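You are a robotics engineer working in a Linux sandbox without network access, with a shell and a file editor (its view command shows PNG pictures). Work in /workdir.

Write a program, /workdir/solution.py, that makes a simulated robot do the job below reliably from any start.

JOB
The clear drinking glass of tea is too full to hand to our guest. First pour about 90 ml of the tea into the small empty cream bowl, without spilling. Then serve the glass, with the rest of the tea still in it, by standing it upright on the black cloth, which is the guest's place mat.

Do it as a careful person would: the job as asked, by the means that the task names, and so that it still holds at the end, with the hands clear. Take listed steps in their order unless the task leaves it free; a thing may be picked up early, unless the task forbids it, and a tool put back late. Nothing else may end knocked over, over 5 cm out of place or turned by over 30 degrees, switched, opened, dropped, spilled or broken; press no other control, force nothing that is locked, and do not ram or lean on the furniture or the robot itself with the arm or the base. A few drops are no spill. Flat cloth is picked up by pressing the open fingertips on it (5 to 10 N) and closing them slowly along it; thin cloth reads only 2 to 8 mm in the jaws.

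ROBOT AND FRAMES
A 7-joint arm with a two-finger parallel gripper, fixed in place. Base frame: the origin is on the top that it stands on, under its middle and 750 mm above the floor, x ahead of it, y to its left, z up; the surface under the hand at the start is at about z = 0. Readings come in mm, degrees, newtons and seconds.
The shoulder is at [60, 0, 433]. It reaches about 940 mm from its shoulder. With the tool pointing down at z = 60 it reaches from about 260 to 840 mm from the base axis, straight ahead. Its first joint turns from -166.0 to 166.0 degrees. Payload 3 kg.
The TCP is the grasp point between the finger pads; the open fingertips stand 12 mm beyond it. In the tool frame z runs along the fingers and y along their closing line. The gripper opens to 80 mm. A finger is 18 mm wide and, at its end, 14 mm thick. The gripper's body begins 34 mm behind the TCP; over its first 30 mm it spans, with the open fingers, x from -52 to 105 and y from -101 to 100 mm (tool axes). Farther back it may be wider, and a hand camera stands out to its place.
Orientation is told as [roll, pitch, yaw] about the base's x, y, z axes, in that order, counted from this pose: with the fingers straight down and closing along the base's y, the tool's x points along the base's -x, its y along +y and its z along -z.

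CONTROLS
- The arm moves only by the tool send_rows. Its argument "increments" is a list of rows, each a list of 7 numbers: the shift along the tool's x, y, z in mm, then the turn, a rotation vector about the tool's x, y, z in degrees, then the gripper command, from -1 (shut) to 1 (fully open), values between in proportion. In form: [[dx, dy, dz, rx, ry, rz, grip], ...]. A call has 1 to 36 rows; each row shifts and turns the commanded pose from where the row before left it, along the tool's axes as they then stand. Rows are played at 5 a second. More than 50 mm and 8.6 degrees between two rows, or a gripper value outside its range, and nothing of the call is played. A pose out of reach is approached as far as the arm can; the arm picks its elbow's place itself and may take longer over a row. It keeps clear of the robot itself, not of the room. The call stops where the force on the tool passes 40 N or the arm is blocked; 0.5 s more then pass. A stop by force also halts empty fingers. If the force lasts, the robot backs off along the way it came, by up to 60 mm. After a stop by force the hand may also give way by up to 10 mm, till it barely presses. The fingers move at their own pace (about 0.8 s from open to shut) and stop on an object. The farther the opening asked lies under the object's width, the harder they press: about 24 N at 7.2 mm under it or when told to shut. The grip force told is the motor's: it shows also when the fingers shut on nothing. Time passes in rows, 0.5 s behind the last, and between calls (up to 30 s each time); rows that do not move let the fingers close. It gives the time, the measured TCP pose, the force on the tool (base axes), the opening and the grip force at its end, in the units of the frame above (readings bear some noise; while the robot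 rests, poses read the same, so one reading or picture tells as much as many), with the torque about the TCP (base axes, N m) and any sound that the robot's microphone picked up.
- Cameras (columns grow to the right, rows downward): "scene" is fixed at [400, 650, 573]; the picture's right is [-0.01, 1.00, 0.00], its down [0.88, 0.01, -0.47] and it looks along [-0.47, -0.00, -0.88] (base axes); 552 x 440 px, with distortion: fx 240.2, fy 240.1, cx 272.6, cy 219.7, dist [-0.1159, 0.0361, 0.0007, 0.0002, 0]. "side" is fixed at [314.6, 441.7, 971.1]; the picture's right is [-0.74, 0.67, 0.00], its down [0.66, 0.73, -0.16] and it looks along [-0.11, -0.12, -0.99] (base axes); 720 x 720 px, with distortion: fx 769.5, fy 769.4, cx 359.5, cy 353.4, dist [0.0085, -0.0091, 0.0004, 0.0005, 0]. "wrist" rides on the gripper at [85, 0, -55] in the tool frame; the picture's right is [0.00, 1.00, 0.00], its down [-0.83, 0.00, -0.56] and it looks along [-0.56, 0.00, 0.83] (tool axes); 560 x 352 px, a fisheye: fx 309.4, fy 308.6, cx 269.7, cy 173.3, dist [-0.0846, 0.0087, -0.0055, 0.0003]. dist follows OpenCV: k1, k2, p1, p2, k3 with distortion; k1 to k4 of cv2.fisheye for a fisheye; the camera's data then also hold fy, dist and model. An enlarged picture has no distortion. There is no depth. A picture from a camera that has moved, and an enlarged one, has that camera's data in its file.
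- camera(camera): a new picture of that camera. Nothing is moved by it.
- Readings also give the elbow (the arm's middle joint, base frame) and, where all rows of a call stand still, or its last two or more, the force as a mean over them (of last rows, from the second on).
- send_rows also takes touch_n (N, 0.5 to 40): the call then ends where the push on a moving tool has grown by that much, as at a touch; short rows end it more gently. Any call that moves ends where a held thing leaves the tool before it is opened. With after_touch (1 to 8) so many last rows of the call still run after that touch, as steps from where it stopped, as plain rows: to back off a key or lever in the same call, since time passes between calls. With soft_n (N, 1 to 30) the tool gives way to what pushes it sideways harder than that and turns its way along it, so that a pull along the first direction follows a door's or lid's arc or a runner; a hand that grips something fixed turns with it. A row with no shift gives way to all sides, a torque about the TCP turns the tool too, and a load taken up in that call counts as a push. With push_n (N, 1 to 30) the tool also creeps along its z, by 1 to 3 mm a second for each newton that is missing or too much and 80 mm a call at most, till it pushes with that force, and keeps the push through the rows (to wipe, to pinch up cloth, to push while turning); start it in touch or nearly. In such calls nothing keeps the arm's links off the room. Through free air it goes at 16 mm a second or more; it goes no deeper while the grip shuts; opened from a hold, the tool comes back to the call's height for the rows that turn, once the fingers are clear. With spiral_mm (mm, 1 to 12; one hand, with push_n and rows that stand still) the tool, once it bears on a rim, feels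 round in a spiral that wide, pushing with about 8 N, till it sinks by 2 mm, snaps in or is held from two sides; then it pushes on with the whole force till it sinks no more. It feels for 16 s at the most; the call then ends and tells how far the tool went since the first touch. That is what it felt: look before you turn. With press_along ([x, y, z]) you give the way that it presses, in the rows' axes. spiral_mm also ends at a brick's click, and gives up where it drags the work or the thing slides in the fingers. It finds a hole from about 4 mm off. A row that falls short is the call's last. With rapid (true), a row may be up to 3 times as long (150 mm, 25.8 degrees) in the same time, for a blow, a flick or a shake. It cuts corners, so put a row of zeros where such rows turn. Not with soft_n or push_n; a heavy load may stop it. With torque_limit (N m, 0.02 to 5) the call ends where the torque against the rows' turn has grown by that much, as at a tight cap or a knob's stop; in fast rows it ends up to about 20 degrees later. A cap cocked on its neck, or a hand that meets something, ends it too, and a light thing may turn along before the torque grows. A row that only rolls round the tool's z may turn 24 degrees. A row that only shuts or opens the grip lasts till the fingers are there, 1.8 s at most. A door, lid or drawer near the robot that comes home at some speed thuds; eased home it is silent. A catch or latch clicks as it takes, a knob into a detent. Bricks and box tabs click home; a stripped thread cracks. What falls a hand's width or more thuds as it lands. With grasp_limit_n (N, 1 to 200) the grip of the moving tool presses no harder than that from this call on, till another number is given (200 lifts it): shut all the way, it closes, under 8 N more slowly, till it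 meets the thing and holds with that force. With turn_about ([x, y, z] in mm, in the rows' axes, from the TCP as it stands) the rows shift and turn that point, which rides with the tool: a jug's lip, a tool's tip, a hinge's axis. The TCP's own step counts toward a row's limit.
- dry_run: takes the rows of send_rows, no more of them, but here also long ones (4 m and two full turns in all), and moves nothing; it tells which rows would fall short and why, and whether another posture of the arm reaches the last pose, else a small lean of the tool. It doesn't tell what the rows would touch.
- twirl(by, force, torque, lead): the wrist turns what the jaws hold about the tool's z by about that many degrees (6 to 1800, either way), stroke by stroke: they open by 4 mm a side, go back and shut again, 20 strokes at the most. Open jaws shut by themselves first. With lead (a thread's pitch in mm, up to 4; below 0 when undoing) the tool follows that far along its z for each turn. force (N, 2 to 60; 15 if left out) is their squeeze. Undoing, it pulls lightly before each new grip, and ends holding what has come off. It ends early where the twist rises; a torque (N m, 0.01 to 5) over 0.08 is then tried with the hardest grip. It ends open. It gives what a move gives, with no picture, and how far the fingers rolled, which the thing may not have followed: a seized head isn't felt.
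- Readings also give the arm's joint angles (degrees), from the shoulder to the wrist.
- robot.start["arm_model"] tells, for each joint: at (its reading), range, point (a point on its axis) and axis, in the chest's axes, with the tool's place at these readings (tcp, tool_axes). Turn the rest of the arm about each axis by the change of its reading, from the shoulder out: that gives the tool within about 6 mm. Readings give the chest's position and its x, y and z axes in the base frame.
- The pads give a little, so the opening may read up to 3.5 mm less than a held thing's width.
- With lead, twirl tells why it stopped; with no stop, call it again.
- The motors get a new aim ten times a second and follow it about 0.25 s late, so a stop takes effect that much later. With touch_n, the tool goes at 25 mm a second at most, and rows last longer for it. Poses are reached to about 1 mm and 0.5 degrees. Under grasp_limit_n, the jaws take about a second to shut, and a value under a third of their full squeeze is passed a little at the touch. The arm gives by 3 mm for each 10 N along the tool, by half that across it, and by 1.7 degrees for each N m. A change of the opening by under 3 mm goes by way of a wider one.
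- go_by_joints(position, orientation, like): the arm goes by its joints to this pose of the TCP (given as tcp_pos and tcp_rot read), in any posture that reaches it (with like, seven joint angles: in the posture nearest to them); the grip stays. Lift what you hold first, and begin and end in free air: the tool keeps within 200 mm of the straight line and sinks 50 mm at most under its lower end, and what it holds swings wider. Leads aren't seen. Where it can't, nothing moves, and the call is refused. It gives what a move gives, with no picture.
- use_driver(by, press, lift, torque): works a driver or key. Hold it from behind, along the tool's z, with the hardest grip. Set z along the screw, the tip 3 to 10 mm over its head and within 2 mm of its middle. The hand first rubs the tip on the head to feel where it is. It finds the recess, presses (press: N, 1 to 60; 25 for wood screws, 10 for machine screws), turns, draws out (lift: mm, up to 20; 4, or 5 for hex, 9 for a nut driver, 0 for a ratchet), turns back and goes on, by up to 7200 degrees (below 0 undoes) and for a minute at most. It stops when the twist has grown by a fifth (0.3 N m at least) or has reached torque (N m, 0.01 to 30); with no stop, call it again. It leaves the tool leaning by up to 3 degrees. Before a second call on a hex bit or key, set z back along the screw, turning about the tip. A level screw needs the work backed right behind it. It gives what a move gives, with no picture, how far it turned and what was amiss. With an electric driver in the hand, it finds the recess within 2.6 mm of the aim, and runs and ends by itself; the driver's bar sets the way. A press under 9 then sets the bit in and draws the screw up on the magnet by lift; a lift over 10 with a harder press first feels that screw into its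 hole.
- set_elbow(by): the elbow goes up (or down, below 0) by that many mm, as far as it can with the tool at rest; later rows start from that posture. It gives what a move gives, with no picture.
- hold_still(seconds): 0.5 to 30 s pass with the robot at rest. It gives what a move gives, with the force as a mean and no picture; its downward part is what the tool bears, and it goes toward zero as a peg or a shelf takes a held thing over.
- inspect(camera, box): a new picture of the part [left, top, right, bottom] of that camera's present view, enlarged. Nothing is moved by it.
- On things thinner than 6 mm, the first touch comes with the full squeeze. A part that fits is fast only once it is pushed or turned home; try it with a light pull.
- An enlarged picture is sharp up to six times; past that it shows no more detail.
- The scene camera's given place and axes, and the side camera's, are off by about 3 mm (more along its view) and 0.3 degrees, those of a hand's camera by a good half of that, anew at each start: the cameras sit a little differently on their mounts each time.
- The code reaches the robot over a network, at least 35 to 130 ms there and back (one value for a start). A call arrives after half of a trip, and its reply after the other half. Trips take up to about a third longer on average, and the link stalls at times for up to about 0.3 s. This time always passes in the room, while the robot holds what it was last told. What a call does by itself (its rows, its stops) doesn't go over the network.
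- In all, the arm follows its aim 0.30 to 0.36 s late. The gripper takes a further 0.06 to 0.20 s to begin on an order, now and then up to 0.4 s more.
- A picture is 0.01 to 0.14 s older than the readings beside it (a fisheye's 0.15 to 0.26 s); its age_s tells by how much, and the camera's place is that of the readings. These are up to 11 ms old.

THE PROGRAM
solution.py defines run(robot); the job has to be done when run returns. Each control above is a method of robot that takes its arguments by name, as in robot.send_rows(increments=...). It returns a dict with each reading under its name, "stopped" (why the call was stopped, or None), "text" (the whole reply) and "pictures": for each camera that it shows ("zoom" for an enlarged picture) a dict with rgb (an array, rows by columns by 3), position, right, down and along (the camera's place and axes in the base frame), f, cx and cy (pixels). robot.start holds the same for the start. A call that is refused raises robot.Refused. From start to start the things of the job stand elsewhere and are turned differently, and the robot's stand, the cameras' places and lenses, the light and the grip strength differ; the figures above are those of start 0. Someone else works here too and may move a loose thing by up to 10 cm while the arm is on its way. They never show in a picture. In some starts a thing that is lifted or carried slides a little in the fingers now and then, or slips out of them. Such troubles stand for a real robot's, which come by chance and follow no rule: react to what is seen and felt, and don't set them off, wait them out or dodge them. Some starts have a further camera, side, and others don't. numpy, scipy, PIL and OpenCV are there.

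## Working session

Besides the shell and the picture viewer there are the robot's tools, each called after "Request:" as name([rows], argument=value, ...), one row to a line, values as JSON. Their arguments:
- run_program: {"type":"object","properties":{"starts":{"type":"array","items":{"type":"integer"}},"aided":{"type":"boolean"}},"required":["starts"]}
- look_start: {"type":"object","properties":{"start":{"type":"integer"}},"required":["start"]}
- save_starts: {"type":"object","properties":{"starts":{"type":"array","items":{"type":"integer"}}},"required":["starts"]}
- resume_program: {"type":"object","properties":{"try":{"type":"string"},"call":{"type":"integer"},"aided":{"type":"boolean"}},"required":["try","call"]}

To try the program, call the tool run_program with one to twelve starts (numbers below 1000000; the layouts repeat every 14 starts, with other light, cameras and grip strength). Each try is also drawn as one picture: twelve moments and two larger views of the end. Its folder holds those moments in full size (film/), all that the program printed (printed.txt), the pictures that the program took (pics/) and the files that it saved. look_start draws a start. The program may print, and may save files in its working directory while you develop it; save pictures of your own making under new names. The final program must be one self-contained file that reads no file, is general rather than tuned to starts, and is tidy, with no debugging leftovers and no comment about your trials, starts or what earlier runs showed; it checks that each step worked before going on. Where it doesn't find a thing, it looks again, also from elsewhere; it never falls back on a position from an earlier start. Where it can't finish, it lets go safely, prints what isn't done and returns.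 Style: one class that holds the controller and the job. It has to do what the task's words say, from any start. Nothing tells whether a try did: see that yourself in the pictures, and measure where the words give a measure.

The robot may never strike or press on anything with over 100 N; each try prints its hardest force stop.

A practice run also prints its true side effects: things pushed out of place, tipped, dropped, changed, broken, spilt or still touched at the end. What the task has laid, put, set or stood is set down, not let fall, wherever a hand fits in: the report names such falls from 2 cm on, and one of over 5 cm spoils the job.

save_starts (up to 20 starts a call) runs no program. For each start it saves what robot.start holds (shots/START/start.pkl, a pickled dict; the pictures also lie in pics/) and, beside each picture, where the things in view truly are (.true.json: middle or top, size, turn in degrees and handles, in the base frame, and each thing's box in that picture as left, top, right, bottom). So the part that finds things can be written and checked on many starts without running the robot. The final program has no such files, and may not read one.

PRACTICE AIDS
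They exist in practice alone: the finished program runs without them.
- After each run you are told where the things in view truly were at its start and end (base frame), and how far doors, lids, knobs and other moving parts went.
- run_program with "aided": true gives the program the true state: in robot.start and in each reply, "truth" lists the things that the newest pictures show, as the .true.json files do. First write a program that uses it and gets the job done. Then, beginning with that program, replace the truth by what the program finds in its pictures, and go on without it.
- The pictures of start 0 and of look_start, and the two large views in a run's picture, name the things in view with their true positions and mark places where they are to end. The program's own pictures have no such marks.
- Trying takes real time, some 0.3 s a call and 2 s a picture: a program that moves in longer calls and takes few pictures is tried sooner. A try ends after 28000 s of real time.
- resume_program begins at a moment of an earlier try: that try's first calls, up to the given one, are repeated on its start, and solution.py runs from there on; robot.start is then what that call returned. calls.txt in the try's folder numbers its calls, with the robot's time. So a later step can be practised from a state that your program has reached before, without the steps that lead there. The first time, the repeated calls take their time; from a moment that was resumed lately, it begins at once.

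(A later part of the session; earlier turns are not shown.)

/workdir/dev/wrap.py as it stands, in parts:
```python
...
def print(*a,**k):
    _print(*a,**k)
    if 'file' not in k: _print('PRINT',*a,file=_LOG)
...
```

View /workdir/dev/m3.png

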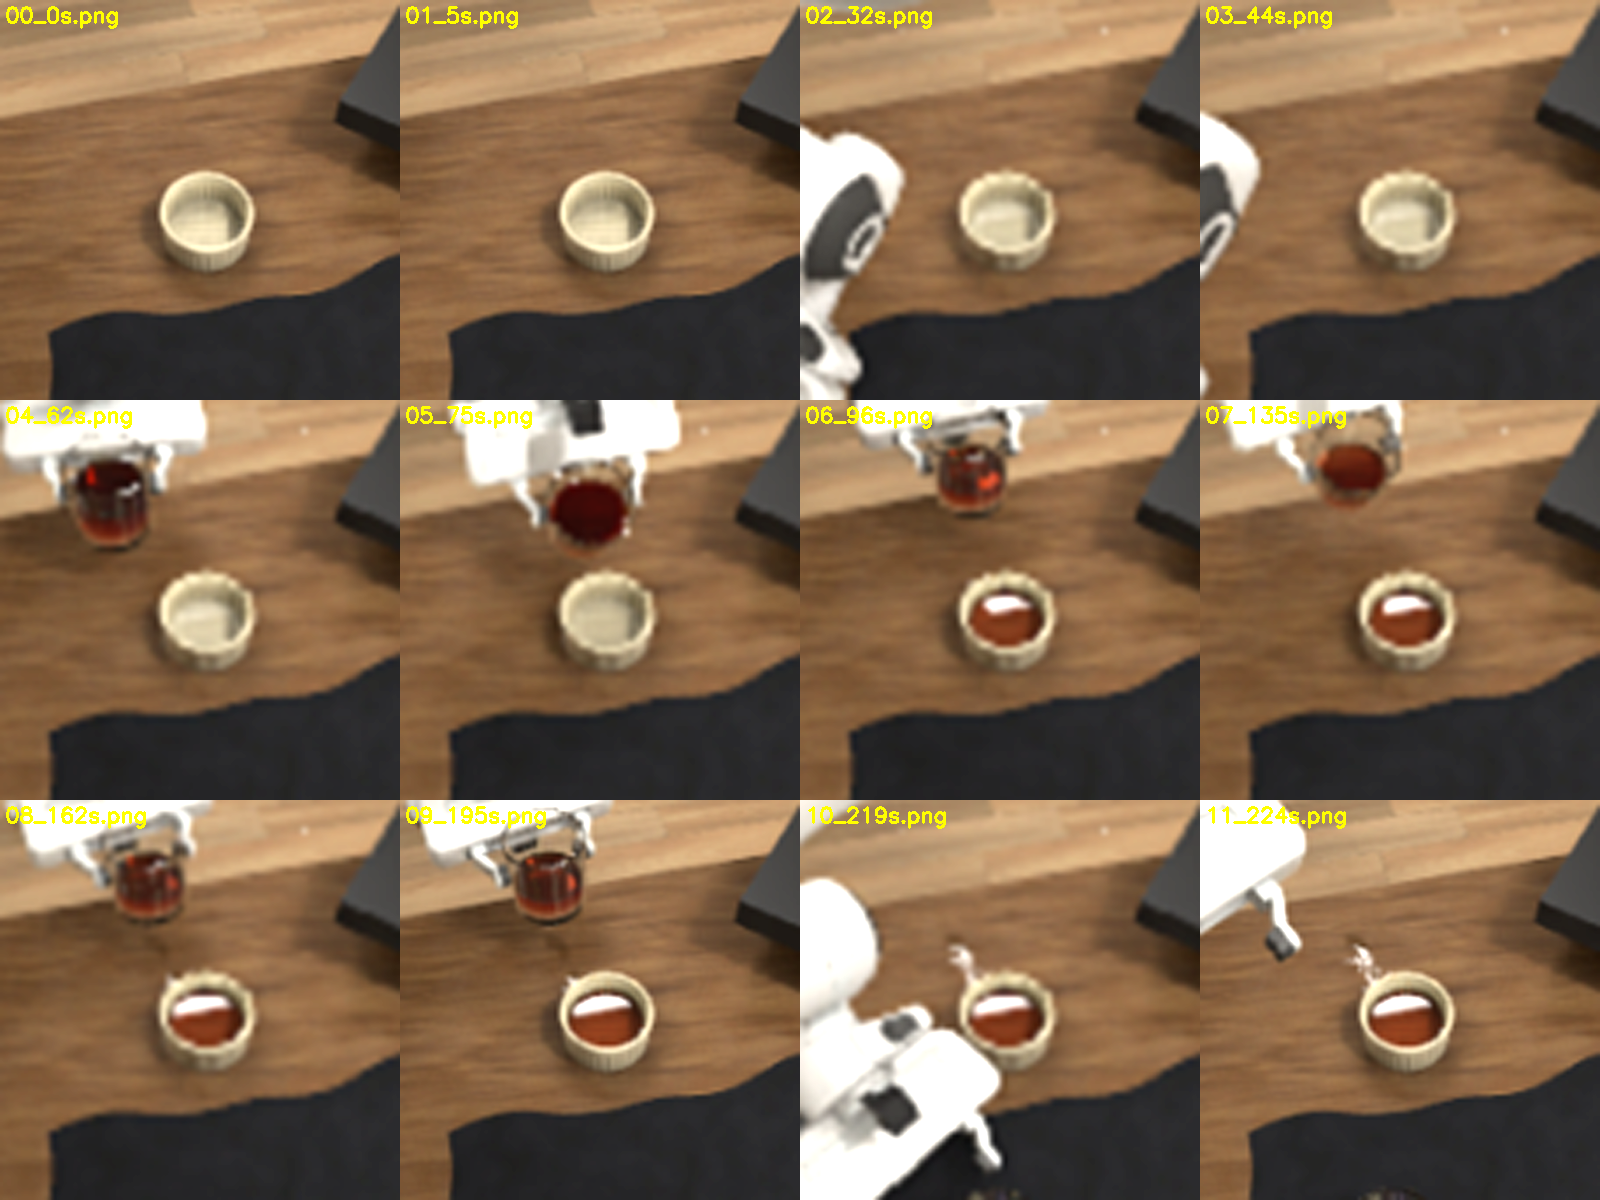

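```bash
cd /workdir; python3 dev/relevel.py runs/038_start7001 runs/039_start7010 runs/039_start7006 runs/039_start7011; sed -n 1,90p solution.py; sed -n 150,200p solution.py; sed -n 450,592p solution.py
```

```text
== runs/038_start7001
mount [ 85.3   1.3 -56.4] 0.95
029 z117 hold [43.0, 0.4, 1.4, -12.9] q0.86 tilt 1.2  ml 190.0 q0.79
032 z117 hold [42.9, 0.4, 1.4, -13.0] q0.86 tilt 1.1  ml 190.2 q0.81
036 z118 hold [42.7, 0.6, 1.4, -13.6] q0.53 tilt 0.5  ml 191.5 q0.89
039 z132 hold [42.5, 0.6, 3.8, -12.3] q0.81 tilt 22.5
041 z118 hold [42.2, 0.6, 1.4, -14.6] q0.80 tilt 22.5
044 z118 hold [43.0, 0.2, 2.3, -12.6] q0.74 tilt 26.5
049 z119 hold [41.4, 1.1, -0.5, -19.6] q0.59 tilt 5.3  ml 100.0 q0.77
052 z119 hold [41.4, 1.0, -0.6, -19.4] q0.59 tilt 5.0  ml 102.5 q0.80
055 z119 hold [41.3, 1.1, -0.4, -19.9] q0.60 tilt 5.5  ml 99.3 q0.78
058 z120 hold [41.6, 1.0, -0.3, -18.3] q0.65 tilt 1.6  ml 105.2 q0.79
061 z136 hold [42.6, 0.6, 0.5, -15.6] q0.72 tilt 27.5
063 z120 hold [41.9, 0.8, 1.7, -16.3] q0.72 tilt 25.3
065 z119 hold [42.0, 0.7, 1.7, -16.2] q0.80 tilt 25.0
070 z119 hold [41.4, 0.2, 1.1, -17.2] q0.62 tilt 1.1  ml 101.2 q0.95
073 z119 hold [41.5, 0.3, 1.1, -17.2] q0.60 tilt 1.0  ml 101.3 q0.95
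076 z119 hold [41.3, 0.2, 1.1, -17.5] q0.59 tilt 1.3  ml 100.9 q0.94
079 z119 hold [41.4, 0.2, 1.2, -17.3] q0.59 tilt 1.1  ml 101.1 q0.95
082 z120 hold [40.5, 0.1, 4.9, -15.2] q0.86 tilt 2.1  ml 100.6 q0.70
== runs/039_start7010
mount [ 85.6   0.4 -53.4] 0.9
029 z116 hold [45.1, 0.2, -1.9, -13.8] q0.94 tilt 0.1  ml 190.1 q0.85
032 z116 hold [45.2, 0.2, -1.9, -13.8] q0.94 tilt 0.0  ml 190.2 q0.84
036 z115 hold [44.9, 0.1, -2.1, -14.2] q0.95 tilt 0.6  ml 191.3 q0.86
039 z130 hold [45.2, -0.2, -3.1, -14.1] q0.93 tilt 25.1
041 z114 hold [44.7, -0.1, -3.4, -15.6] q0.94 tilt 23.6
044 z113 hold [45.6, -0.1, -1.8, -13.0] q0.93 tilt 26.1
049 z115 hold [43.9, 0.5, -2.5, -19.2] q0.94 tilt 5.1  ml 114.8 q0.89
052 z115 hold [44.0, 0.5, -2.6, -19.1] q0.94 tilt 4.9  ml 114.8 q0.88
055 z118 hold [43.8, 0.4, -2.9, -19.7] q0.94 tilt 0.4  ml 116.0 q0.90
058 z133 hold [44.2, 0.2, -3.2, -19.1] q0.92 tilt 26.2
060 z116 hold [44.2, 0.2, -3.2, -19.2] q0.90 tilt 25.0
063 z116 hold [44.3, 0.4, -2.3, -18.7] q0.97 tilt 25.6
068 z117 hold [44.0, 0.6, -2.5, -19.1] q0.95 tilt 0.6  ml 99.3 q0.88
071 z117 hold [43.9, 0.5, -2.5, -19.3] q0.95 tilt 0.5  ml 100.8 q0.87
074 z117 hold [43.4, 0.4, -3.6, -20.8] q0.95 tilt 1.5  ml 100.9 q0.90
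078 z119 hold [43.3, 0.1, -1.5, -19.6] q0.81 tilt 0.8  ml 99.5 q0.67
== runs/039_start7006
mount [ 84.    1.7 -52.7] 0.94
029 z116 hold [45.1, 0.6, 1.1, -12.8] q0.84 tilt 0.8  ml 190.3 q0.77
032 z116 hold [45.0, 0.6, 1.1, -13.0] q0.84 tilt 0.6  ml 190.7 q0.76
036 z116 hold [42.9, 0.2, 3.8, -9.2] q0.64 tilt 3.5  ml 192.2 q0.88
038 z132 hold [42.8, 0.2, 3.8, -9.6] q0.84 tilt 24.3
041 z117 hold [42.7, 0.2, 3.8, -10.0] q0.83 tilt 24.6
043 z117 hold [42.8, 0.2, 3.7, -10.4] q0.73 tilt 24.2
048 z118 hold [41.5, 0.1, 8.5, -8.2] q0.62 tilt 1.7  ml 109.5 q0.85
051 z118 hold [41.5, 0.1, 8.5, -8.1] q0.63 tilt 1.8  ml 105.4 q0.88
054 z118 hold [42.0, 0.6, 10.3, -6.2] q0.65 tilt 3.7  ml 108.2 q0.79
057 z118 hold [42.0, 0.6, 10.3, -6.3] q0.65 tilt 3.7  ml 108.3 q0.79
061 z123 hold [40.9, 0.1, 10.9, -11.7] q0.70 tilt 2.9  ml 94.4 q0.38
== runs/039_start7011
mount [ 85.2  -1.6 -56.5] 0.95
035 z117 hold [45.2, 0.4, 2.8, -11.4] q0.84 tilt 2.7  ml 189.9 q0.80
038 z117 hold [45.1, 0.4, 2.8, -11.5] q0.85 tilt 2.6  ml 189.9 q0.81
042 z118 hold [44.3, 0.3, 8.1, -1.0] q0.76 tilt 10.9
045 z130 hold [44.2, 0.3, 6.6, -5.4] q0.85 tilt 20.6
047 z117 hold [44.2, 0.3, 6.6, -5.6] q0.86 tilt 24.5
050 z115 hold [44.1, 0.1, 8.0, -0.7] q0.71 tilt 29.9
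055 z123 hold [44.1, 0.3, 6.8, -5.5] q0.69 tilt 6.2  ml 99.5 q0.89
058 z123 hold [44.1, 0.3, 8.0, -0.9] q0.72 tilt 10.8
061 z123 hold [44.1, 0.3, 6.8, -5.4] q0.70 tilt 6.3  ml 99.3 q0.89
064 z123 hold [44.0, 0.5, 8.1, -1.1] q0.70 tilt 10.6
068 z121 hold [43.8, 0.4, 6.7, -6.0] q0.65 tilt 5.7  ml 96.0 q0.80
"""Pour about 90 ml of tea from the glass into the bowl, then stand the glass on the black cloth.

The glass is held from the side, with the hand nearly level and its camera on top, and is tipped forward over the bowl.
Units are mm, degrees, newtons and seconds; places are in the base frame unless they are named otherwise.
"""
import warnings

import cv2
import numpy as np
from scipy import ndimage
from scipy.spatial.transform import Rotation

UP = np.array([0.0, 0.0, 1.0])
TOOL_DOWN = np.diag([-1.0, 1.0, -1.0])


class TeaServer:
    """The controller and the job. A step that goes wrong raises RuntimeError, and the job is then taken up afresh."""

    # The millilitres to pour, the shortfall that calls for a second pour, and how often the job is taken up.
    PORTION, SHORTFALL, TRIES = 90.0, 10.0, 12

    # The things of the job. Rims are given by the middle line of their bead.
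    GLASS_RADIUS, GLASS_HEIGHT, GLASS_FOOT_RADIUS = 39.3, 92.0, 35.0
    GLASS_RIM_RADIUS, GLASS_RIM_HEIGHT, GLASS_WALL, GLASS_FLOOR = 38.6, 90.6, 2.8, 10.0
    GLASS_WEIGHT, WEIGHT_PER_ML = 2.63, 0.00981
    BOWL_RADIUS, BOWL_HEIGHT, BOWL_FOOT_RADIUS = 45.0, 46.0, 41.0
    # The rim's dark line seems to lean toward the camera by this angle; the rim's bead has this radius.
    RIM_SKEW, BEAD_RADIUS = 2.5, 1.3

    # The hold: the TCP's height on the glass, how far beyond the TCP the glass's axis lies, and the hand's dip.
    # It is low and deep, with the palm against the glass, so that the glass does not swing in the fingers when tipped.
    GRASP_HEIGHT, GRASP_DEPTH, GRASP_DIP = 47.0, 6.5, 14.0
    # Heights of the TCP for looking from afar and from close by, and how far behind the glass it comes down.
    HOVER_HEIGHT, PEEK_HEIGHT, STAND_OFF = 260.0, 140.0, 55.0
    # The glass is carried upright, with its foot this high over the desk and this far from the bowl's middle.
    CLEARANCE, BERTH = 70.0, 120.0

    # The pour: the lip stays this far short of the bowl's middle, and the glass's wall this far from the bowl's rim.
    LIP_SHORT, WALL_GAP = 15.0, 10.0
    # Tea that runs slowly clings to the glass, so it is tipped briskly, a little past the tilt that keeps the rest.
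    TILT_STEP, OVERTILT = 8.5, 7.1
    # The cost of a plan that cannot be carried out.
    BARRED = 100.0

    # The ground map.
    CELL, MAP_REACH = 5.0, 1060.0
    UNSEEN, WOOD, CLOTH, THING = 0, 1, 2, 3

    # The edge of a finger's white part as the hand camera sees it, in the tool frame.
    FINGER_OUTLINE = [(9, 39.6, -14.7), (9, 48.0, -6.0), (9, 49.3, -5.3), (9, 49.3, 9.7), (9, 54.6, 9.7),
                      (9, 54.6, -4.8), (9, 56.2, -5.9), (9, 66.7, -21.5), (9, 66.7, -26.0)]
    # The robot's own stand: a plate (lowest and highest corner) and a post (x, y, radius).
    PLATE = np.array([[-195.0, -140.0, 0.0], [158.0, 215.0, 102.0]])
    POST = (-158.0, 162.0, 48.0)

    def __init__(self, robot):
        self.robot = robot
        self.now = robot.start
        self.aim = self.pose()
        self.grip = 1.0
        self.cameras = [name for name in ("side", "scene", "wrist") if name in robot.start["pictures"]]

        model = robot.start["arm_model"]
        chest = np.array(robot.start["chest position"])
        chest_axes = np.array(robot.start["chest axes"])
        self.joint_zero = np.array(model["at"])
        self.joint_range = np.array(model["range"])
        self.joint_points = chest + np.array(model["point"]) @ chest_axes
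        self.joint_axes = self.unit(np.array(model["axis"]) @ chest_axes)
        self.tool_point = chest + np.array(model["tcp"]) @ chest_axes
        self.tool_axes = (np.array(model["tool_axes"]) @ chest_axes).T
        self.shoulder = self.joint_points[0]

        ticks = np.arange(-self.MAP_REACH, self.MAP_REACH + 1, self.CELL)
        self.cells = np.stack(np.meshgrid(ticks, ticks, indexing="ij"), -1) + self.shoulder[:2]
        self.ground = np.full(self.cells.shape[:2], self.UNSEEN)
        self.bare = np.zeros(self.ground.shape, bool)
        self.mount = (robot.start["pictures"]["wrist"]["position"] - self.aim[0]) @ self.aim[1]
        self.mount_quality = 0.0

        self.glass = self.bowl = self.spot = self.grasp_heading = self.gripped_width = None
        self.holding, self.blocked = False, []
        self.hold, self.hold_quality = self.good_hold(), 0.0
        self.tea_at_first, self.tipped, self.poured = None, False, 0.0
        self.look_tilt = 25.0

    # ------------------------------------------------------------------ geometry

    @staticmethod
    def joints(self):
        return np.array(self.now["joint angles"], float)

    def bore(self, height):
        """The glass's inner radius at this height over its foot."""
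        flare = (self.GLASS_RADIUS - self.GLASS_FOOT_RADIUS) / self.GLASS_HEIGHT
        return self.GLASS_FOOT_RADIUS - self.GLASS_WALL + flare * height

    def millilitres(self, level):
        """How much tea the upright glass holds at this level."""
        low, high = self.bore(self.GLASS_FLOOR), self.bore(level)
        return np.pi * (level - self.GLASS_FLOOR) * (low ** 2 + low * high + high ** 2) / 3000

    def brim_tilt(self, millilitres):
        """The tilt at which so much tea stands at the glass's lip."""
        heights, tilts = np.arange(self.GLASS_FLOOR + 0.5, self.GLASS_HEIGHT), np.arange(1.0, 90.0)
        edge = self.bore(self.GLASS_HEIGHT) - (self.GLASS_HEIGHT - heights) / np.tan(np.radians(tilts))[:, None]
        edge = np.clip(edge / self.bore(heights), -1, 1)
        kept = (self.bore(heights) ** 2 * (np.arccos(edge) - edge * np.sqrt(1 - edge ** 2))).sum(-1) / 1000
        return np.interp(-millilitres, -kept, tilts)

    def good_hold(self):
        """A hold is the middle of the glass's rim in the tool frame and the glass's forward lean in the fingers."""
        rim = np.array([self.GRASP_DEPTH, 0.0, self.GLASS_RIM_HEIGHT - self.GRASP_HEIGHT])
        return np.append(rim @ self.facing(0.0, self.GRASP_DIP), -self.GRASP_DIP)

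    def slide(self):
        """How far the glass has slid down and outward in the fingers, and by what angle it has swung forward."""
        outward, _, up = self.facing(0.0, -self.hold[3]) @ self.hold[:3]
        return self.GLASS_RIM_HEIGHT - self.GRASP_HEIGHT - up, outward - self.GRASP_DEPTH, self.hold[3] + self.GRASP_DIP

    def tilt(self):
        """How far the held glass is tipped forward."""
        return self.aimed()[4] + self.hold[3]

    def held_point(self, drop, forward=0.0):
        """In the tool frame, the point of the held glass that lies so far under its rim and before its axis."""
        cos, sin = np.cos(np.radians(self.hold[3])), np.sin(np.radians(self.hold[3]))
        return self.hold[:3] - drop * np.array([cos, 0, sin]) + forward * np.array([-sin, 0, cos])

    def held_rim(self, holds):
        """The middle of the rim and the glass's axis in the base frame, for a stack of holds."""
        position, axes = self.pose()
        lean = np.radians(holds[..., 3:])
        return position + holds[..., :3] @ axes.T, np.cos(lean) * axes[:, 0] + np.sin(lean) * axes[:, 2]

    def foot_height(self):
        """How high over the desk the held glass's lowest point is."""
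        rim, axis = self.held_rim(self.hold)
        return rim[2] - self.GLASS_RIM_HEIGHT * axis[2] - self.GLASS_FOOT_RADIUS * np.hypot(*axis[:2])

        return np.stack(np.meshgrid(*ticks, indexing="ij"), -1).reshape(-1, len(ticks))

    def search(self, score, start, spans, steps):
        """Where round the start score(stack, slack) is highest, and that score. Slack is the search's coarseness."""
        steps = np.array(steps, float)
        stack = start + self.grid(spans, steps)
        scores = np.concatenate([score(part, 1.0) for part in np.array_split(stack, len(stack) // 4000 + 1)])
        results = []
        for _ in range(3):
            best = stack[scores.argmax()]
            scores[(np.abs(stack - best) < 2.5 * steps).all(-1)] = -np.inf
            for share in (0.5, 0.25, 0.25, 0.1, 0.04):
                near = best + self.grid(2 * steps * share, steps * share)
                values = score(near, share if share > 0.3 else 0.0)
                best = near[values.argmax()]
            results.append((best, values.max()))
        return max(results, key=lambda result: result[1])

    def rim_score(self, picture, distance, step):
        """A score for stacks of outlines: how much of each runs along a thin dark line like the glass's rim."""
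        scale = picture["f"] / distance
        light = self.tones(picture, max(0.6, 0.25 * scale))[..., 0]
        kernel = cv2.getStructuringElement(cv2.MORPH_ELLIPSE, (2 * int(2 * scale + 1) + 1,) * 2)
        line = np.tanh(cv2.morphologyEx(light, cv2.MORPH_BLACKHAT, kernel) / 0.3)
        images = {slack: cv2.GaussianBlur(line, (0, 0), max(0.6, scale * (0.3 + 0.5 * step * slack)))
                  for slack in (0.0, 0.5, 1.0)}

        def score(outlines, slack):
            gap = scale * (2.5 + step * slack)
            inner, on, outer = self.along_outline(picture, images[slack], outlines, (-gap, 0, gap))
            shown = self.inside(picture, self.project(picture, outlines), 2.5 * scale)
            return np.where(shown, on - 0.35 * (inner + outer), 0.35 - 0.15 * slack).mean(-1)

        return score

    def edge_score(self, picture, likeness, distance, step):
        """A score for stacks of outlines: for how much of each the likeness ends just there."""
        scale = picture["f"] / distance
        likeness = likeness.astype(np.float32)
        images = {slack: cv2.GaussianBlur(likeness, (0, 0), max(0.6, scale * (0.4 + 0.5 * step * slack)))
                  for slack in (0.0, 0.5, 1.0)}

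        def score(outlines, slack):
            gap = scale * (1.0 + 0.5 * step * slack)
            inner, outer = self.along_outline(picture, images[slack], outlines, (-gap, gap))
            return inner - outer

        return score

    def rims(self, picture, middles, axes):
        """The dark line of the glass's rim as this picture would show it, for a stack of poses of the glass."""
        toward = picture["position"] - middles
        skew = np.radians(self.RIM_SKEW) * self.unit(toward - axes * (toward * axes).sum(-1, keepdims=True))
        return self.circles(middles, self.unit(axes + skew), self.GLASS_RIM_RADIUS)

    def fit_glass(self, picture, near, span):
        """The place of a standing glass within the span round a place, and how well its rim is seen there."""
        step = max(1.5, span / 20)
        middle = self.at_height(near, self.GLASS_RIM_HEIGHT)
        rim = self.rim_score(picture, np.linalg.norm(middle - picture["position"]), step)

        def score(middles, slack):
            return rim(self.rims(picture, middles, UP), slack) - 0.002 * (middles[:, 2] - middle[2]) ** 2

        return self.search(score, middle, (span, span, 2), (step, step, 2))

    def fit_hold(self, picture, benefit):
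        """How the glass sits in the fingers, and how well its rim is seen there.

        The rim's dark line finds it; the bead's outer edge, as far round as it is in view, then fixes it.
        The known hold stands unless another one fits better by more than the benefit of the doubt.
        """
        line = self.rim_score(picture, 90.0, 2.0)
        outer_edge = self.edge_score(picture, -self.tones(picture, 0.3)[..., 0], 240.0, 0.5)
        onward = self.circles(np.zeros(3), self.pose()[1][:, 0], 1.0) @ self.pose()[1][:, 2]

        def rough(holds, slack):
            return line(self.rims(picture, *self.held_rim(holds)), slack)

        def fine(holds, slack):
            ring = self.circles(*self.held_rim(holds), self.GLASS_RIM_RADIUS)
            tangent = np.roll(ring, -1, -2) - np.roll(ring, 1, -2)
            bead = self.BEAD_RADIUS * self.unit(np.cross(tangent, picture["position"] - ring))
            return np.tanh(outer_edge(ring + bead, slack).clip(0) / 0.3)[:, onward > -0.9].mean(-1)

        hold, _ = self.search(rough, self.good_hold() + [-20, 0, 8, 0], (28, 0, 20, 21), (2, 1, 2, 3))
        hold, quality = self.search(fine, hold, (3, 0.5, 3, 6), (0.5, 0.5, 0.5, 1))
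        known = fine(self.hold[None], 0.0)[0]
        return (hold, quality) if quality > known + benefit else (self.hold, known)

    def fit_level(self, picture):
        """The tea's level in the held, upright glass, and how well its far edge is seen there."""
        light, red, _ = np.moveaxis(self.tones(picture, 0.6), -1, 0)
        edge = self.edge_score(picture, red - light, 120.0, 0.5)
        rim, axis = self.held_rim(self.hold)
        far = self.circles(np.zeros(3), UP, 1.0) @ self.pose()[1][:, 2] > -0.1

        def score(levels, slack):
            middles = rim + (levels - self.GLASS_RIM_HEIGHT) * axis
            return np.tanh(edge(self.circles(middles, UP, self.bore(levels[:, 0])), slack) / 0.5)[:, far].mean(-1)

        level, quality = self.search(score, np.array([50.0]), (32,), (0.5,))
        return level[0], quality

    def bowl_outline(self, picture, place):
        """The outline of a bowl at this place as the picture would show it: its far rim and its near foot."""
        rim = self.circles(self.at_height(place, self.BOWL_HEIGHT), UP, self.BOWL_RADIUS)
        foot = self.circles(self.at_height(place, 2.0), UP, self.BOWL_FOOT_RADIUS)
        wall = np.cross(np.roll(rim, -1, 0) - np.roll(rim, 1, 0), rim - foot)
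        return np.where((wall * (picture["position"] - rim)).sum(-1, keepdims=True) > 0, foot, rim)

    def fit_bowl(self, picture, near, span):
        """The bowl's place within the span round a place, and how well its outline is seen there."""
        step = max(1.5, span / 20)
        light, red, _ = np.moveaxis(self.tones(picture, 0.6), -1, 0)
        distance = np.linalg.norm(self.at_height(near, self.BOWL_HEIGHT) - picture["position"])
        edge = self.edge_score(picture, light - 1.5 * red, distance, step)
        outline = self.bowl_outline(picture, near) - self.at_height(near, 0.0)

        def score(places, slack):
            outlines = self.at_height(places, 0.0)[:, None] + outline
            seen = self.in_sight(picture, outlines)
            return (np.tanh(edge(outlines, slack) / 0.35) * seen).sum(-1) / np.maximum(seen.sum(-1), 0.3 * len(outline))

        return self.search(score, near[:2], (span, span), (step, step))

    def fit_mount(self, picture):
        """The hand camera's true place in the tool frame, from the open fingers' outline, and how well that is seen."""
        corners = np.array(self.FINGER_OUTLINE)
        lengths = np.append(0, np.linalg.norm(np.diff(corners, axis=0), axis=-1).cumsum())
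        finger = np.stack([np.interp(np.arange(0, lengths[-1], 1.0), lengths, column) for column in corners.T], -1)
        position, axes = self.pose()
        outline = position + np.vstack([finger[::-1], finger * [1, -1, 1]]) @ axes.T
        edge = self.edge_score(picture, self.tones(picture, 0.5)[..., 0], 130.0, 1.0)

        def score(shifts, slack):
            return np.tanh(edge(outline - (shifts @ axes.T)[:, None], slack) / 0.5).mean(-1)

        shift, quality = self.search(score, np.zeros(3), (7, 7, 7), (1, 1, 1))
        return (picture["position"] - position) @ axes + shift, quality

    # ------------------------------------------------------------------ planning
```

```bash
cd /workdir; python3 - <<'E'
import glob,cv2,numpy as np
ims=[]
for n in '026 029 032 036 039 041 044 049 052 055 058 061 063 065 070 076'.split():
    im=cv2.imread(f'runs/038_start7001/pics/{n}_wrist.png')
    im=cv2.resize(np.clip(im*1.5,0,255).astype(np.uint8),(448,282)); cv2.putText(im,n,(5,22),0,0.8,(0,255,255),2); ims.append(im)
cv2.imwrite('dev/m4.png',np.vstack([np.hstack(ims[i:i+4]) for i in range(0,16,4)]))
E
ls dev
```

```text
build.sh
clean_022.py
clean_035.py
clean_038.py
col.py
ctl.py
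data.py
e1.py
e2.py
e3.py
e4.py
e5.py
e6.py
e7.py
e8.py
exp_cramp.py
exp_mast.py
holds.pkl
holds2.pkl
hook.py
job1.py
lg.py
lib.py
logrobot.py
logs.py
m.png
m0.png
m1.png
m2.png
m3.png
m4.png
ma.png
mont.py
newholds0.pkl
newholds1.pkl
p1.txt
p2.py
p2.txt
p3.py
p4.py
p5.py
plate.py
post.py
prof.py
relevel.py
replay.py
sl.py
sm.py
st.py
sub.py
summ.py
t_band.py
t_band2.py
t_cloth.py
t_cloth2.py
t_coarse.py
t_false.py
t_fing.py
t_fit.py
t_fp.py
t_h10.py
t_h6.py
t_h7.py
t_h8.py
t_h9.py
t_hints.py
t_hold.py
t_hold2.py
t_hold3.py
t_hold4.py
t_hold5.py
t_l2.py
t_l3.py
t_lv.py
t_map.py
t_mount.py
t_neg.py
t_neg2.py
t_plan.py
t_plan2.py
t_plan3.py
t_pool.py
t_route.py
t_s1.py
t_s2.py
wrap.py
wrap_inj.py
```

View /workdir/dev/m4.png

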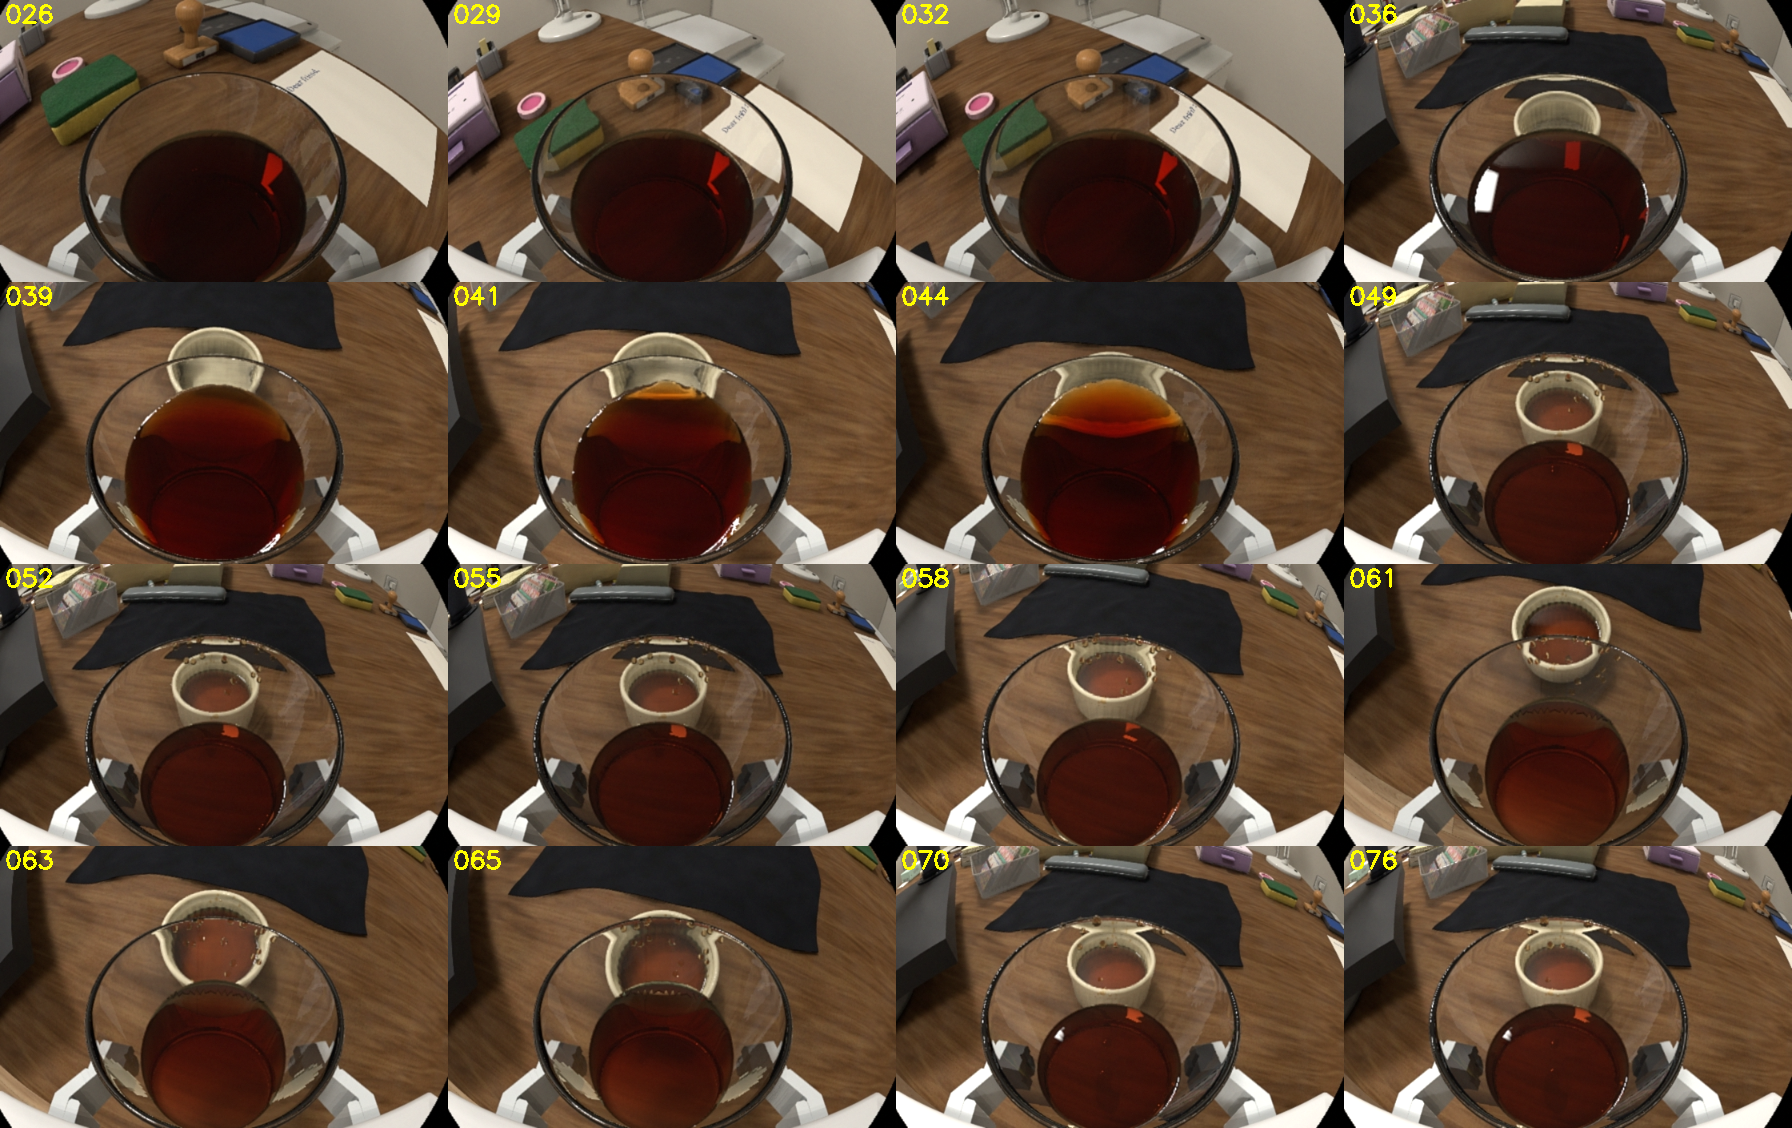

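```bash
cd /workdir; grep -ril "spil" runs --include=*.txt | head; for d in runs/0[2-3]*; do n=$(grep -c hold_still $d/calls.txt); c=$(wc -l < $d/calls.txt); echo "$d holds=$n calls=$c $(grep -ci 'tip\|peak' $d/printed.txt) $(tail -1 $d/printed.txt | cut -c1-50)"; done; cat dev/wrap.py; sed -n 695,712p solution.py; sed -n 783,853p solution.py
```

```text
runs/020_start151 holds=3 calls=94 0 Done: about 96 ml are in the bowl, and the glass s
runs/020_start155 holds=6 calls=161 0 Done: about 95 ml are in the bowl, and the glass s
runs/020_start158 holds=4 calls=149 0 Done: about 83 ml are in the bowl, and the glass s
runs/021_start153 holds=3 calls=98 0 Done: about 98 ml are in the bowl, and the glass s
runs/021_start155 holds=4 calls=96 0 Done: about 88 ml are in the bowl, and the glass s
runs/021_start158 holds=3 calls=100 0 Done: about 89 ml are in the bowl, and the glass s
runs/022_start1400 holds=2 calls=60 0 Done: about 86 ml are in the bowl, and the glass s
runs/022_start1401 holds=2 calls=60 0 Done: about 82 ml are in the bowl, and the glass s
runs/022_start1402 holds=2 calls=60 0 Done: about 88 ml are in the bowl, and the glass s
runs/022_start1403 holds=3 calls=104 0 Done: about 89 ml are in the bowl, and the glass s
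runs/022_start1404 holds=2 calls=60 0 Done: about 86 ml are in the bowl, and the glass s
runs/022_start1405 holds=2 calls=60 0 Done: about 95 ml are in the bowl, and the glass s
runs/022_start1406 holds=2 calls=61 0 Done: about 86 ml are in the bowl, and the glass s
runs/022_start1407 holds=0 calls=60 0 Not done: about 0 of 90 ml are poured; the glass i
runs/022_start1408 holds=2 calls=60 0 Done: about 86 ml are in the bowl, and the glass s
runs/022_start1409 holds=3 calls=136 0 Done: about 89 ml are in the bowl, and the glass s
runs/022_start1410 holds=2 calls=60 0 Done: about 86 ml are in the bowl, and the glass s
runs/022_start1411 holds=2 calls=60 0 Done: about 87 ml are in the bowl, and the glass s
runs/024_start1407 holds=0 calls=5 0 Not done: about 0 of 90 ml are poured; the glass i
runs/027_start1407 holds=0 calls=132 0 Not done: about 0 of 90 ml are poured; the glass i
runs/027_start2014 holds=2 calls=60 0 Done: about 90 ml are in the bowl, and the glass s
runs/027_start2051 holds=3 calls=131 0 Done: about 89 ml are in the bowl, and the glass s
runs/028_start1407 holds=0 calls=6 0 back20 [-248.6, 586.1, 361.7] [-7.0, -84.0, 78.0, 
runs/029_start0 holds=0 calls=2 0 False [329.8, 419.8, 600.4] [20.0, 42.0, 46.0, 56.
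runs/030_start0 holds=0 calls=7 0 [249.3, 378.1, 924.2] [-17.0, 51.0, 105.0, 94.0, 8
runs/031_start1407 holds=0 calls=5 0 swing65 True [229.1, 362.9, 399.9] [64.0, -24.0, 1
runs/034_start1407 holds=3 calls=101 0 Done: about 81 ml are in the bowl, and the glass s
runs/034_start2001 holds=2 calls=60 0 Done: about 89 ml are in the bowl, and the glass s
runs/034_start2275 holds=2 calls=60 0 Done: about 87 ml are in the bowl, and the glass s
runs/034_start2401 holds=2 calls=60 0 Done: about 88 ml are in the bowl, and the glass s
runs/035_start5000 holds=2 calls=60 0 Done: about 86 ml are in the bowl, and the glass s
runs/035_start5001 holds=2 calls=61 0 Done: about 87 ml are in the bowl, and the glass s
runs/035_start5002 holds=2 calls=60 0 Done: about 81 ml are in the bowl, and the glass s
runs/035_start5003 holds=2 calls=60 0 Done: about 89 ml are in the bowl, and the glass s
runs/035_start5004 holds=2 calls=60 0 Done: about 90 ml are in the bowl, and the glass s
runs/035_start5005 holds=2 calls=94 0 Done: about 88 ml are in the bowl, and the glass s
runs/035_start5006 holds=2 calls=60 0 Done: about 90 ml are in the bowl, and the glass s
runs/035_start5007 holds=2 calls=60 0 Done: about 89 ml are in the bowl, and the glass s
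runs/035_start5008 holds=2 calls=60 0 Done: about 89 ml are in the bowl, and the glass s
runs/035_start5009 holds=2 calls=60 0 Done: about 89 ml are in the bowl, and the glass s
runs/035_start5010 holds=2 calls=60 0 Done: about 89 ml are in the bowl, and the glass s
runs/035_start5011 holds=2 calls=60 0 Done: about 92 ml are in the bowl, and the glass s
runs/036_start5012 holds=5 calls=133 0 Done: about 89 ml are in the bowl, and the glass s
runs/036_start5013 holds=4 calls=77 0 Done: about 99 ml are in the bowl, and the glass s
runs/037_start5012 holds=2 calls=60 0 Done: about 86 ml are in the bowl, and the glass s
runs/037_start5013 holds=2 calls=60 0 Done: about 89 ml are in the bowl, and the glass s
runs/038_start7000 holds=2 calls=89 0 Done: about 89 ml are in the bowl, and the glass s
runs/038_start7001 holds=5 calls=79 0 Done: about 96 ml are in the bowl, and the glass s
runs/038_start7002 holds=2 calls=64 0 Done: about 90 ml are in the bowl, and the glass s
runs/038_start7003 holds=2 calls=61 0 Done: about 88 ml are in the bowl, and the glass s
runs/038_start7004 holds=2 calls=64 0 Done: about 93 ml are in the bowl, and the glass s
runs/038_start7005 holds=2 calls=60 0 Done: about 90 ml are in the bowl, and the glass s
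runs/038_start7015 holds=3 calls=62 0 Done: about 92 ml are in the bowl, and the glass s
runs/039_start7006 holds=3 calls=62 0 Done: about 97 ml are in the bowl, and the glass s
runs/039_start7007 holds=2 calls=61 0 Done: about 88 ml are in the bowl, and the glass s
runs/039_start7008 holds=2 calls=61 0 Done: about 87 ml are in the bowl, and the glass s
runs/039_start7009 holds=2 calls=60 0 Done: about 94 ml are in the bowl, and the glass s
runs/039_start7010 holds=3 calls=75 0 Done: about 90 ml are in the bowl, and the glass s
runs/039_start7011 holds=3 calls=67 0 Done: about 91 ml are in the bowl, and the glass s
runs/039_start7012 holds=2 calls=60 0 Done: about 87 ml are in the bowl, and the glass s
runs/039_start7013 holds=2 calls=60 0 Done: about 92 ml are in the bowl, and the glass s


import pickle, time, sys, functools
_LOG=open('log.txt','w',buffering=1)
def say(*a): print(*a,file=_LOG)
class LogRobot:
    def __init__(s,robot):
        s.r=robot; s.start=robot.start; s.Refused=robot.Refused; s.t0=time.time(); s.log=[]; s.last=robot.start; s.truth={}; s.n=0; s.job=None
        s.take(robot.start,'start')
    def take(s,r,nm):
        for t in r.get('truth') or []:
            old=s.truth.get(t['name'])
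            if old and 'centre' in t and 'glass' not in t['name'] and np.abs(np.array(old['centre'])-t['centre']).max()>2: say('   MOVED',t['name'],old['centre'],t['centre'])
            s.truth[t['name']]=t
        for k,p in (r.get('pictures') or {}).items():
            s.log.append(dict(name=f'{s.n}_{nm}_{k}',call=s.n,pic=p,state={a:b for a,b in s.last.items() if a not in('pictures','truth')},truth={k:v for k,v in s.truth.items() if k.startswith(('brush','work'))},
               mount=None if s.job is None else s.job.mount,hold=None if s.job is None else s.job.hold,holding=s.job is not None and s.job.holding))
    def dump(s): pickle.dump(s.log,open('log.pkl','wb'))
    def __getattr__(s,name):
        def f(**kw):
            s.n+=1
            try: r=getattr(s.r,name)(**kw)
            except s.r.Refused as e: say('   REFUSED',name,e); raise
            if 'tcp_pos' in r:
                s.last=r
                extra=[l for l in r['text'].split('\n') if l and not l.startswith('stopped') and l.split(':')[0] not in('t','tcp_pos','tcp_rot','wrist_force','moment','width','grip_force','joint angles','elbow','chest position','chest axes','mean force',"joints allow a turn about the tool's z of")]
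                say(f"[{s.n} {time.time()-s.t0:.0f}s] {name[:5]}{len(kw.get('increments',[])) or ''} t{r['t']}",(r['stopped'] or '')[:60],np.round(r['tcp_pos'],1).tolist(),'q',np.round(r['joint angles']).astype(int).tolist(),'F',r.get('mean force') or r['wrist_force'],'w',r['width'],r['grip_force'],extra or '')
            s.take(r,kw.get('camera','') if name=='inspect' else ''); return r
        return f
def _fmt(v):
    if isinstance(v,(tuple,list)): return '('+', '.join(_fmt(x) for x in v)+')'
    if isinstance(v,dict): return '{'+', '.join(f'{k}:{_fmt(x)}' for k,x in v.items())+'}'
    if isinstance(v,np.ndarray): return str(np.round(v,1).tolist())
    if isinstance(v,(float,np.floating)): return f'{v:.2f}'
    return str(v)
def _trace(name):
    fn=getattr(TeaServer,name)
    def f(s,*a,**k):
        out=fn(s,*a,**k); T=s.robot.truth; extra=''
        g=T.get('brush water glass'); b=T.get('brush bowl')
        if g and name=='fit_glass': extra=f" err {_fmt(out[0][:2]-np.array(g['centre'][:2]))}"
        if b and name=='fit_bowl': extra=f" err {_fmt(out[0][:2]-np.array(b['centre'][:2]))}"
        if g and name=='fit_hold':
            rim,ax=s.held_rim(out[0]); extra=f" err {_fmt((rim-44.6*ax-np.array(g['centre']))@s.pose()[1])} tilt {np.degrees(np.arccos(ax[2])):.1f} true {g['tilt']}"
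        if name=='fit_level': extra=f' ml {s.millilitres(out[0]):.1f}'
        if name=='load': extra=f' ml {(out-s.GLASS_WEIGHT)/s.WEIGHT_PER_ML:.1f}'
        if name=='plan_postures': say(f'    #{s.robot.n} {name}',[(round(float(p[0]),1),round(float(p[1]))) for p in out],_fmt(out[0][2]) if out else ''); return out
        if name in('plan_pour','plan_serving') and not s.holding: return out
        say(f'    #{s.robot.n} {name}',*[x for x in a if isinstance(x,str)],'->',_fmt(out),extra); return out
    setattr(TeaServer,name,f)
for _n in('fit_glass','fit_bowl','fit_hold','fit_level','fit_mount','look_for','plan_postures','plan_pour','plan_serving','gauge','load','on_cloth','brim_tilt'): _trace(_n)
_print=print
def print(*a,**k):
    _print(*a,**k)
    if 'file' not in k: _print('PRINT',*a,file=_LOG)
NOSIDE=False
def run(robot):
    r=LogRobot(robot)
    try:
        t=TeaServer(r); r.job=t
        if NOSIDE: t.cameras=[c for c in t.cameras if c!='side']
        t.do_job()
    finally: r.dump()
        return np.concatenate([across, self.through(*stops, steps=2)])

    def pouring(self, heading, tilt, back=0.0, lift=0.0):
        """The stance that holds the glass at this tilt with its lip low over the bowl, or that far back and up."""
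        lip, lean = self.held_point(0.0, self.GLASS_RADIUS), self.hold[3]
        heading, tilt = np.broadcast_arrays(np.asarray(heading, float), np.asarray(tilt, float))
        axes = self.facing(heading, tilt - lean)
        cos, sin = np.cos(np.radians(tilt)), np.sin(np.radians(tilt))
        wall_clear = (self.WALL_GAP + (self.BOWL_RADIUS - self.LIP_SHORT) * cos) / np.maximum(sin, 0.01)
        foot_clear = self.WALL_GAP + self.GLASS_HEIGHT * cos
        height = self.BOWL_HEIGHT + np.minimum(wall_clear, foot_clear) + lift
        place = self.at_height(self.bowl, height) - (self.LIP_SHORT + back) * self.ahead(heading)
        return self.stance(place - axes @ lip, heading, tilt - lean)

    def over_bowl(self, heading):
        """The stance for looking at the bowl past the glass's lip, high enough to pass over the bowl."""
        return self.pouring(heading, self.look_tilt, back=55, lift=16)

    # ------------------------------------------------------------------ moving

    def play(self, stances, **options):
        """Send the tool through the stances, one to a row. Tells why the call was stopped, if it was."""
        position, axes = self.aim
        rows = []
        for stance in stances:
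            turned = self.facing(stance[3], stance[4])
            twist = Rotation.from_matrix(axes.T @ turned).as_rotvec(degrees=True)
            rows.append([float(value) for value in (*(stance[:3] - position) @ axes, *twist, self.grip)])
            position, axes = stance[:3], turned
        self.now = self.robot.send_rows(increments=rows, **options)
        stopped = self.now["stopped"]
        if not stopped and "out of reach" in self.now["text"]:
            stopped = "stopped at the end of its reach"
        self.aim = self.pose() if stopped else (position, axes)
        return stopped

    def glide(self, goal, speed=150.0, **options):
        """Go to a stance, starting and ending gently. Tells why the move was stopped, if it was."""
        start = self.aimed()
        steps = np.diff(self.between(start, goal, np.linspace(0, 1, 9)), axis=0)
        length = np.linalg.norm(steps[:, :3], axis=-1).sum()
        angle = np.linalg.norm(steps[:, 3:], axis=-1).sum()
        count = max(2, int(np.ceil(7.5 * max(length / speed, angle / 30.0))))
        legs = int(np.ceil(count / 36))
        shares = np.linspace(0, 1, int(np.ceil(count / legs)) + 1)[1:]
        for leg in range(legs):
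            stopped = self.play(self.between(start, goal, (leg + shares ** 2 * (3 - 2 * shares)) / legs), **options)
            if stopped:
                return stopped
        return None

    def swing_to(self, stance, posture):
        """Go by the joints to a stance in the posture nearest to the given one. Tells whether there was a way."""
        with warnings.catch_warnings():
            warnings.simplefilter("ignore")
            turn = Rotation.from_matrix(self.facing(stance[3], stance[4]) @ TOOL_DOWN).as_euler("xyz", degrees=True)
        try:
            self.now = self.robot.go_by_joints(position=stance[:3].tolist(), orientation=turn.tolist(),
                                               like=[float(angle) for angle in posture])
        except self.robot.Refused:
            return False
        self.aim = self.pose()
        if self.now["stopped"]:
            raise RuntimeError(f"the arm was stopped on its way ({self.now['stopped']})")
        return True

    def unhook(self):
        """If the forearm reaches round the far side of the stand's post, draw the arm back and pass the post folded."""
        elbow, wrist = self.forward(self.joints())[2][3:5, :2]
        forearm, post = self.unit(wrist - elbow), self.POST[:2] - elbow
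        if 0 < forearm @ post < 450 and forearm @ [post[1], -post[0]] < 80:
            for bearing, reach, height in ((130, 520, 400), (175, 480, 450), (190, 130, 700), (90, 130, 700)):
                self.move(self.overhead(bearing, reach, height))

    def arm_touches(self):
        """Whether the last move told of a touch that was not the tool's."""
        return any(words in self.now["text"] for words in ("leant on", "arm was blocked"))

    def set_grip(self, grip):
        self.grip = grip
        self.play([self.aimed()])

    def load(self, seconds):
        """The weight that the hand bears, as a mean over so many seconds."""
        self.now = self.robot.hold_still(seconds=seconds)
        return -self.now["mean force"][2]

    # ------------------------------------------------------------------ finding
```

```bash
cd /workdir; python3 - <<'E'
import glob,cv2,numpy as np
P={7001:(672,192),7002:(1068,209),7003:(1536,293),7004:(217,582),7005:(649,580),7015:(1118,559),7006:(1508,596),7007:(182,906),7008:(602,971),7009:(1060,962),7010:(1521,1010),7011:(186,1351),7012:(659,1247),7013:(1151,1267)}
ims=[]
def crop(im,cx,cy,name):
    r=48; im=cv2.copyMakeBorder(im,r,r,r,r,cv2.BORDER_CONSTANT)
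    c=cv2.resize(im[cy:cy+2*r,cx:cx+2*r],(340,340),interpolation=cv2.INTER_CUBIC)
    c=np.clip(c*1.4,0,255).astype(np.uint8); cv2.putText(c,name,(5,22),0,0.7,(0,255,255),2); ims.append(c)
f=sorted(glob.glob('runs/038_start7000/film/*.png'))[9]; crop(cv2.imread(f),196,234,'7000 (147 s)')
for s,(x,y) in P.items():
    d=glob.glob(f'runs/03[89]_start{s}')[0]
    im=cv2.imread(sorted(glob.glob(d+'/film/*.png'))[-1]); h,w=im.shape[:2]
    crop(im,int(x%448/448*w),int(y%357/357*h),str(s))
cv2.imwrite('dev/m5.png',np.vstack([np.hstack(ims[i:i+5]) for i in range(0,15,5)]))
ims=[]
for n in '022 026'.split():
    ims.append(cv2.imread(f'runs/038_start7000/pics/{n}_wrist.png')) if glob.glob(f'runs/038_start7000/pics/{n}_wrist.png') else None
print(sorted(x.split('/')[-1] for x in glob.glob('runs/038_start7000/pics/*_wrist.png')))
E
python3 dev/relevel.py runs/038_start7000 runs/038_start7002 runs/038_start7003 runs/038_start7004 runs/038_start7005 runs/038_start7015 runs/039_start7007 runs/039_start7008 runs/039_start7009 runs/039_start7012 runs/039_start7013 | grep -E "==|ml" | awk '{ if ($1=="==") printf "\n%s ", $2; else printf "%s(%s) ", $(NF-1), $(NF-5) }'
```

```text
['000_wrist.png', '003_wrist.png', '010_wrist.png', '015_wrist.png', '018_wrist.png', '021_wrist.png', '023_wrist.png', '027_wrist.png', '037_wrist.png', '044_wrist.png', '049_wrist.png', '052_wrist.png', '055_wrist.png', '057_wrist.png', '061_wrist.png', '064_wrist.png', '067_wrist.png', '071_wrist.png', '073_wrist.png', '075_wrist.png', '078_wrist.png', '083_wrist.png', '086_wrist.png', '089_wrist.png', '094_wrist.png', '097_wrist.png', '099_wrist.png', '107_wrist.png']

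runs/038_start7000 190.2(q0.92) 190.9(q0.91) 190.8(q0.92) 100.2(q0.91) 101.7(q0.91) 101.7(q0.91) 109.6(q0.79) 
runs/038_start7002 192.0(q0.86) 192.1(q0.86) 191.8(q0.73) 102.2(q0.72) 102.2(q0.74) 102.4(q0.74) 100.3(q0.84) 
runs/038_start7003 191.5(q0.99) 191.4(q0.99) 190.2(q0.96) 103.6(q0.91) 103.1(q0.93) 103.1(q0.93) 83.8(q0.86) 
runs/038_start7004 190.2(q0.95) 190.0(q0.95) 189.2(q0.92) 97.7(q0.85) 96.8(q0.89) 96.8(q0.89) 96.4(q0.86) 
runs/038_start7005 189.9(q0.94) 189.6(q0.95) 190.6(q0.81) 100.2(q0.80) 99.6(q0.81) 99.6(q0.81) 94.4(q0.88) 
runs/038_start7015 188.7(q0.91) 189.6(q0.91) 194.8(q0.72) 110.2(q0.65) 112.1(q0.67) 111.7(q0.69) 111.8(q0.67) 100.0(q0.91) 
runs/039_start7007 189.5(q0.97) 189.7(q0.97) 190.5(q0.91) 101.0(q0.83) 101.2(q0.84) 101.1(q0.84) 101.6(q0.85) 
runs/039_start7008 190.5(q0.88) 190.0(q0.88) 189.5(q0.91) 104.0(q0.88) 103.3(q0.90) 103.6(q0.91) 100.5(q0.76) 
runs/039_start7009 191.6(q0.88) 191.5(q0.87) 191.3(q0.82) 96.6(q0.76) 97.5(q0.78) 97.2(q0.78) 100.4(q0.72) 
runs/039_start7012 190.0(q0.96) 189.8(q0.96) 190.3(q0.94) 102.6(q0.92) 102.5(q0.94) 102.7(q0.94) 100.0(q0.80) 
runs/039_start7013 187.5(q0.95) 186.9(q0.95) 190.2(q0.96) 95.4(q0.92) 95.0(q0.93) 95.2(q0.93) 91.4(q0.84) 
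```

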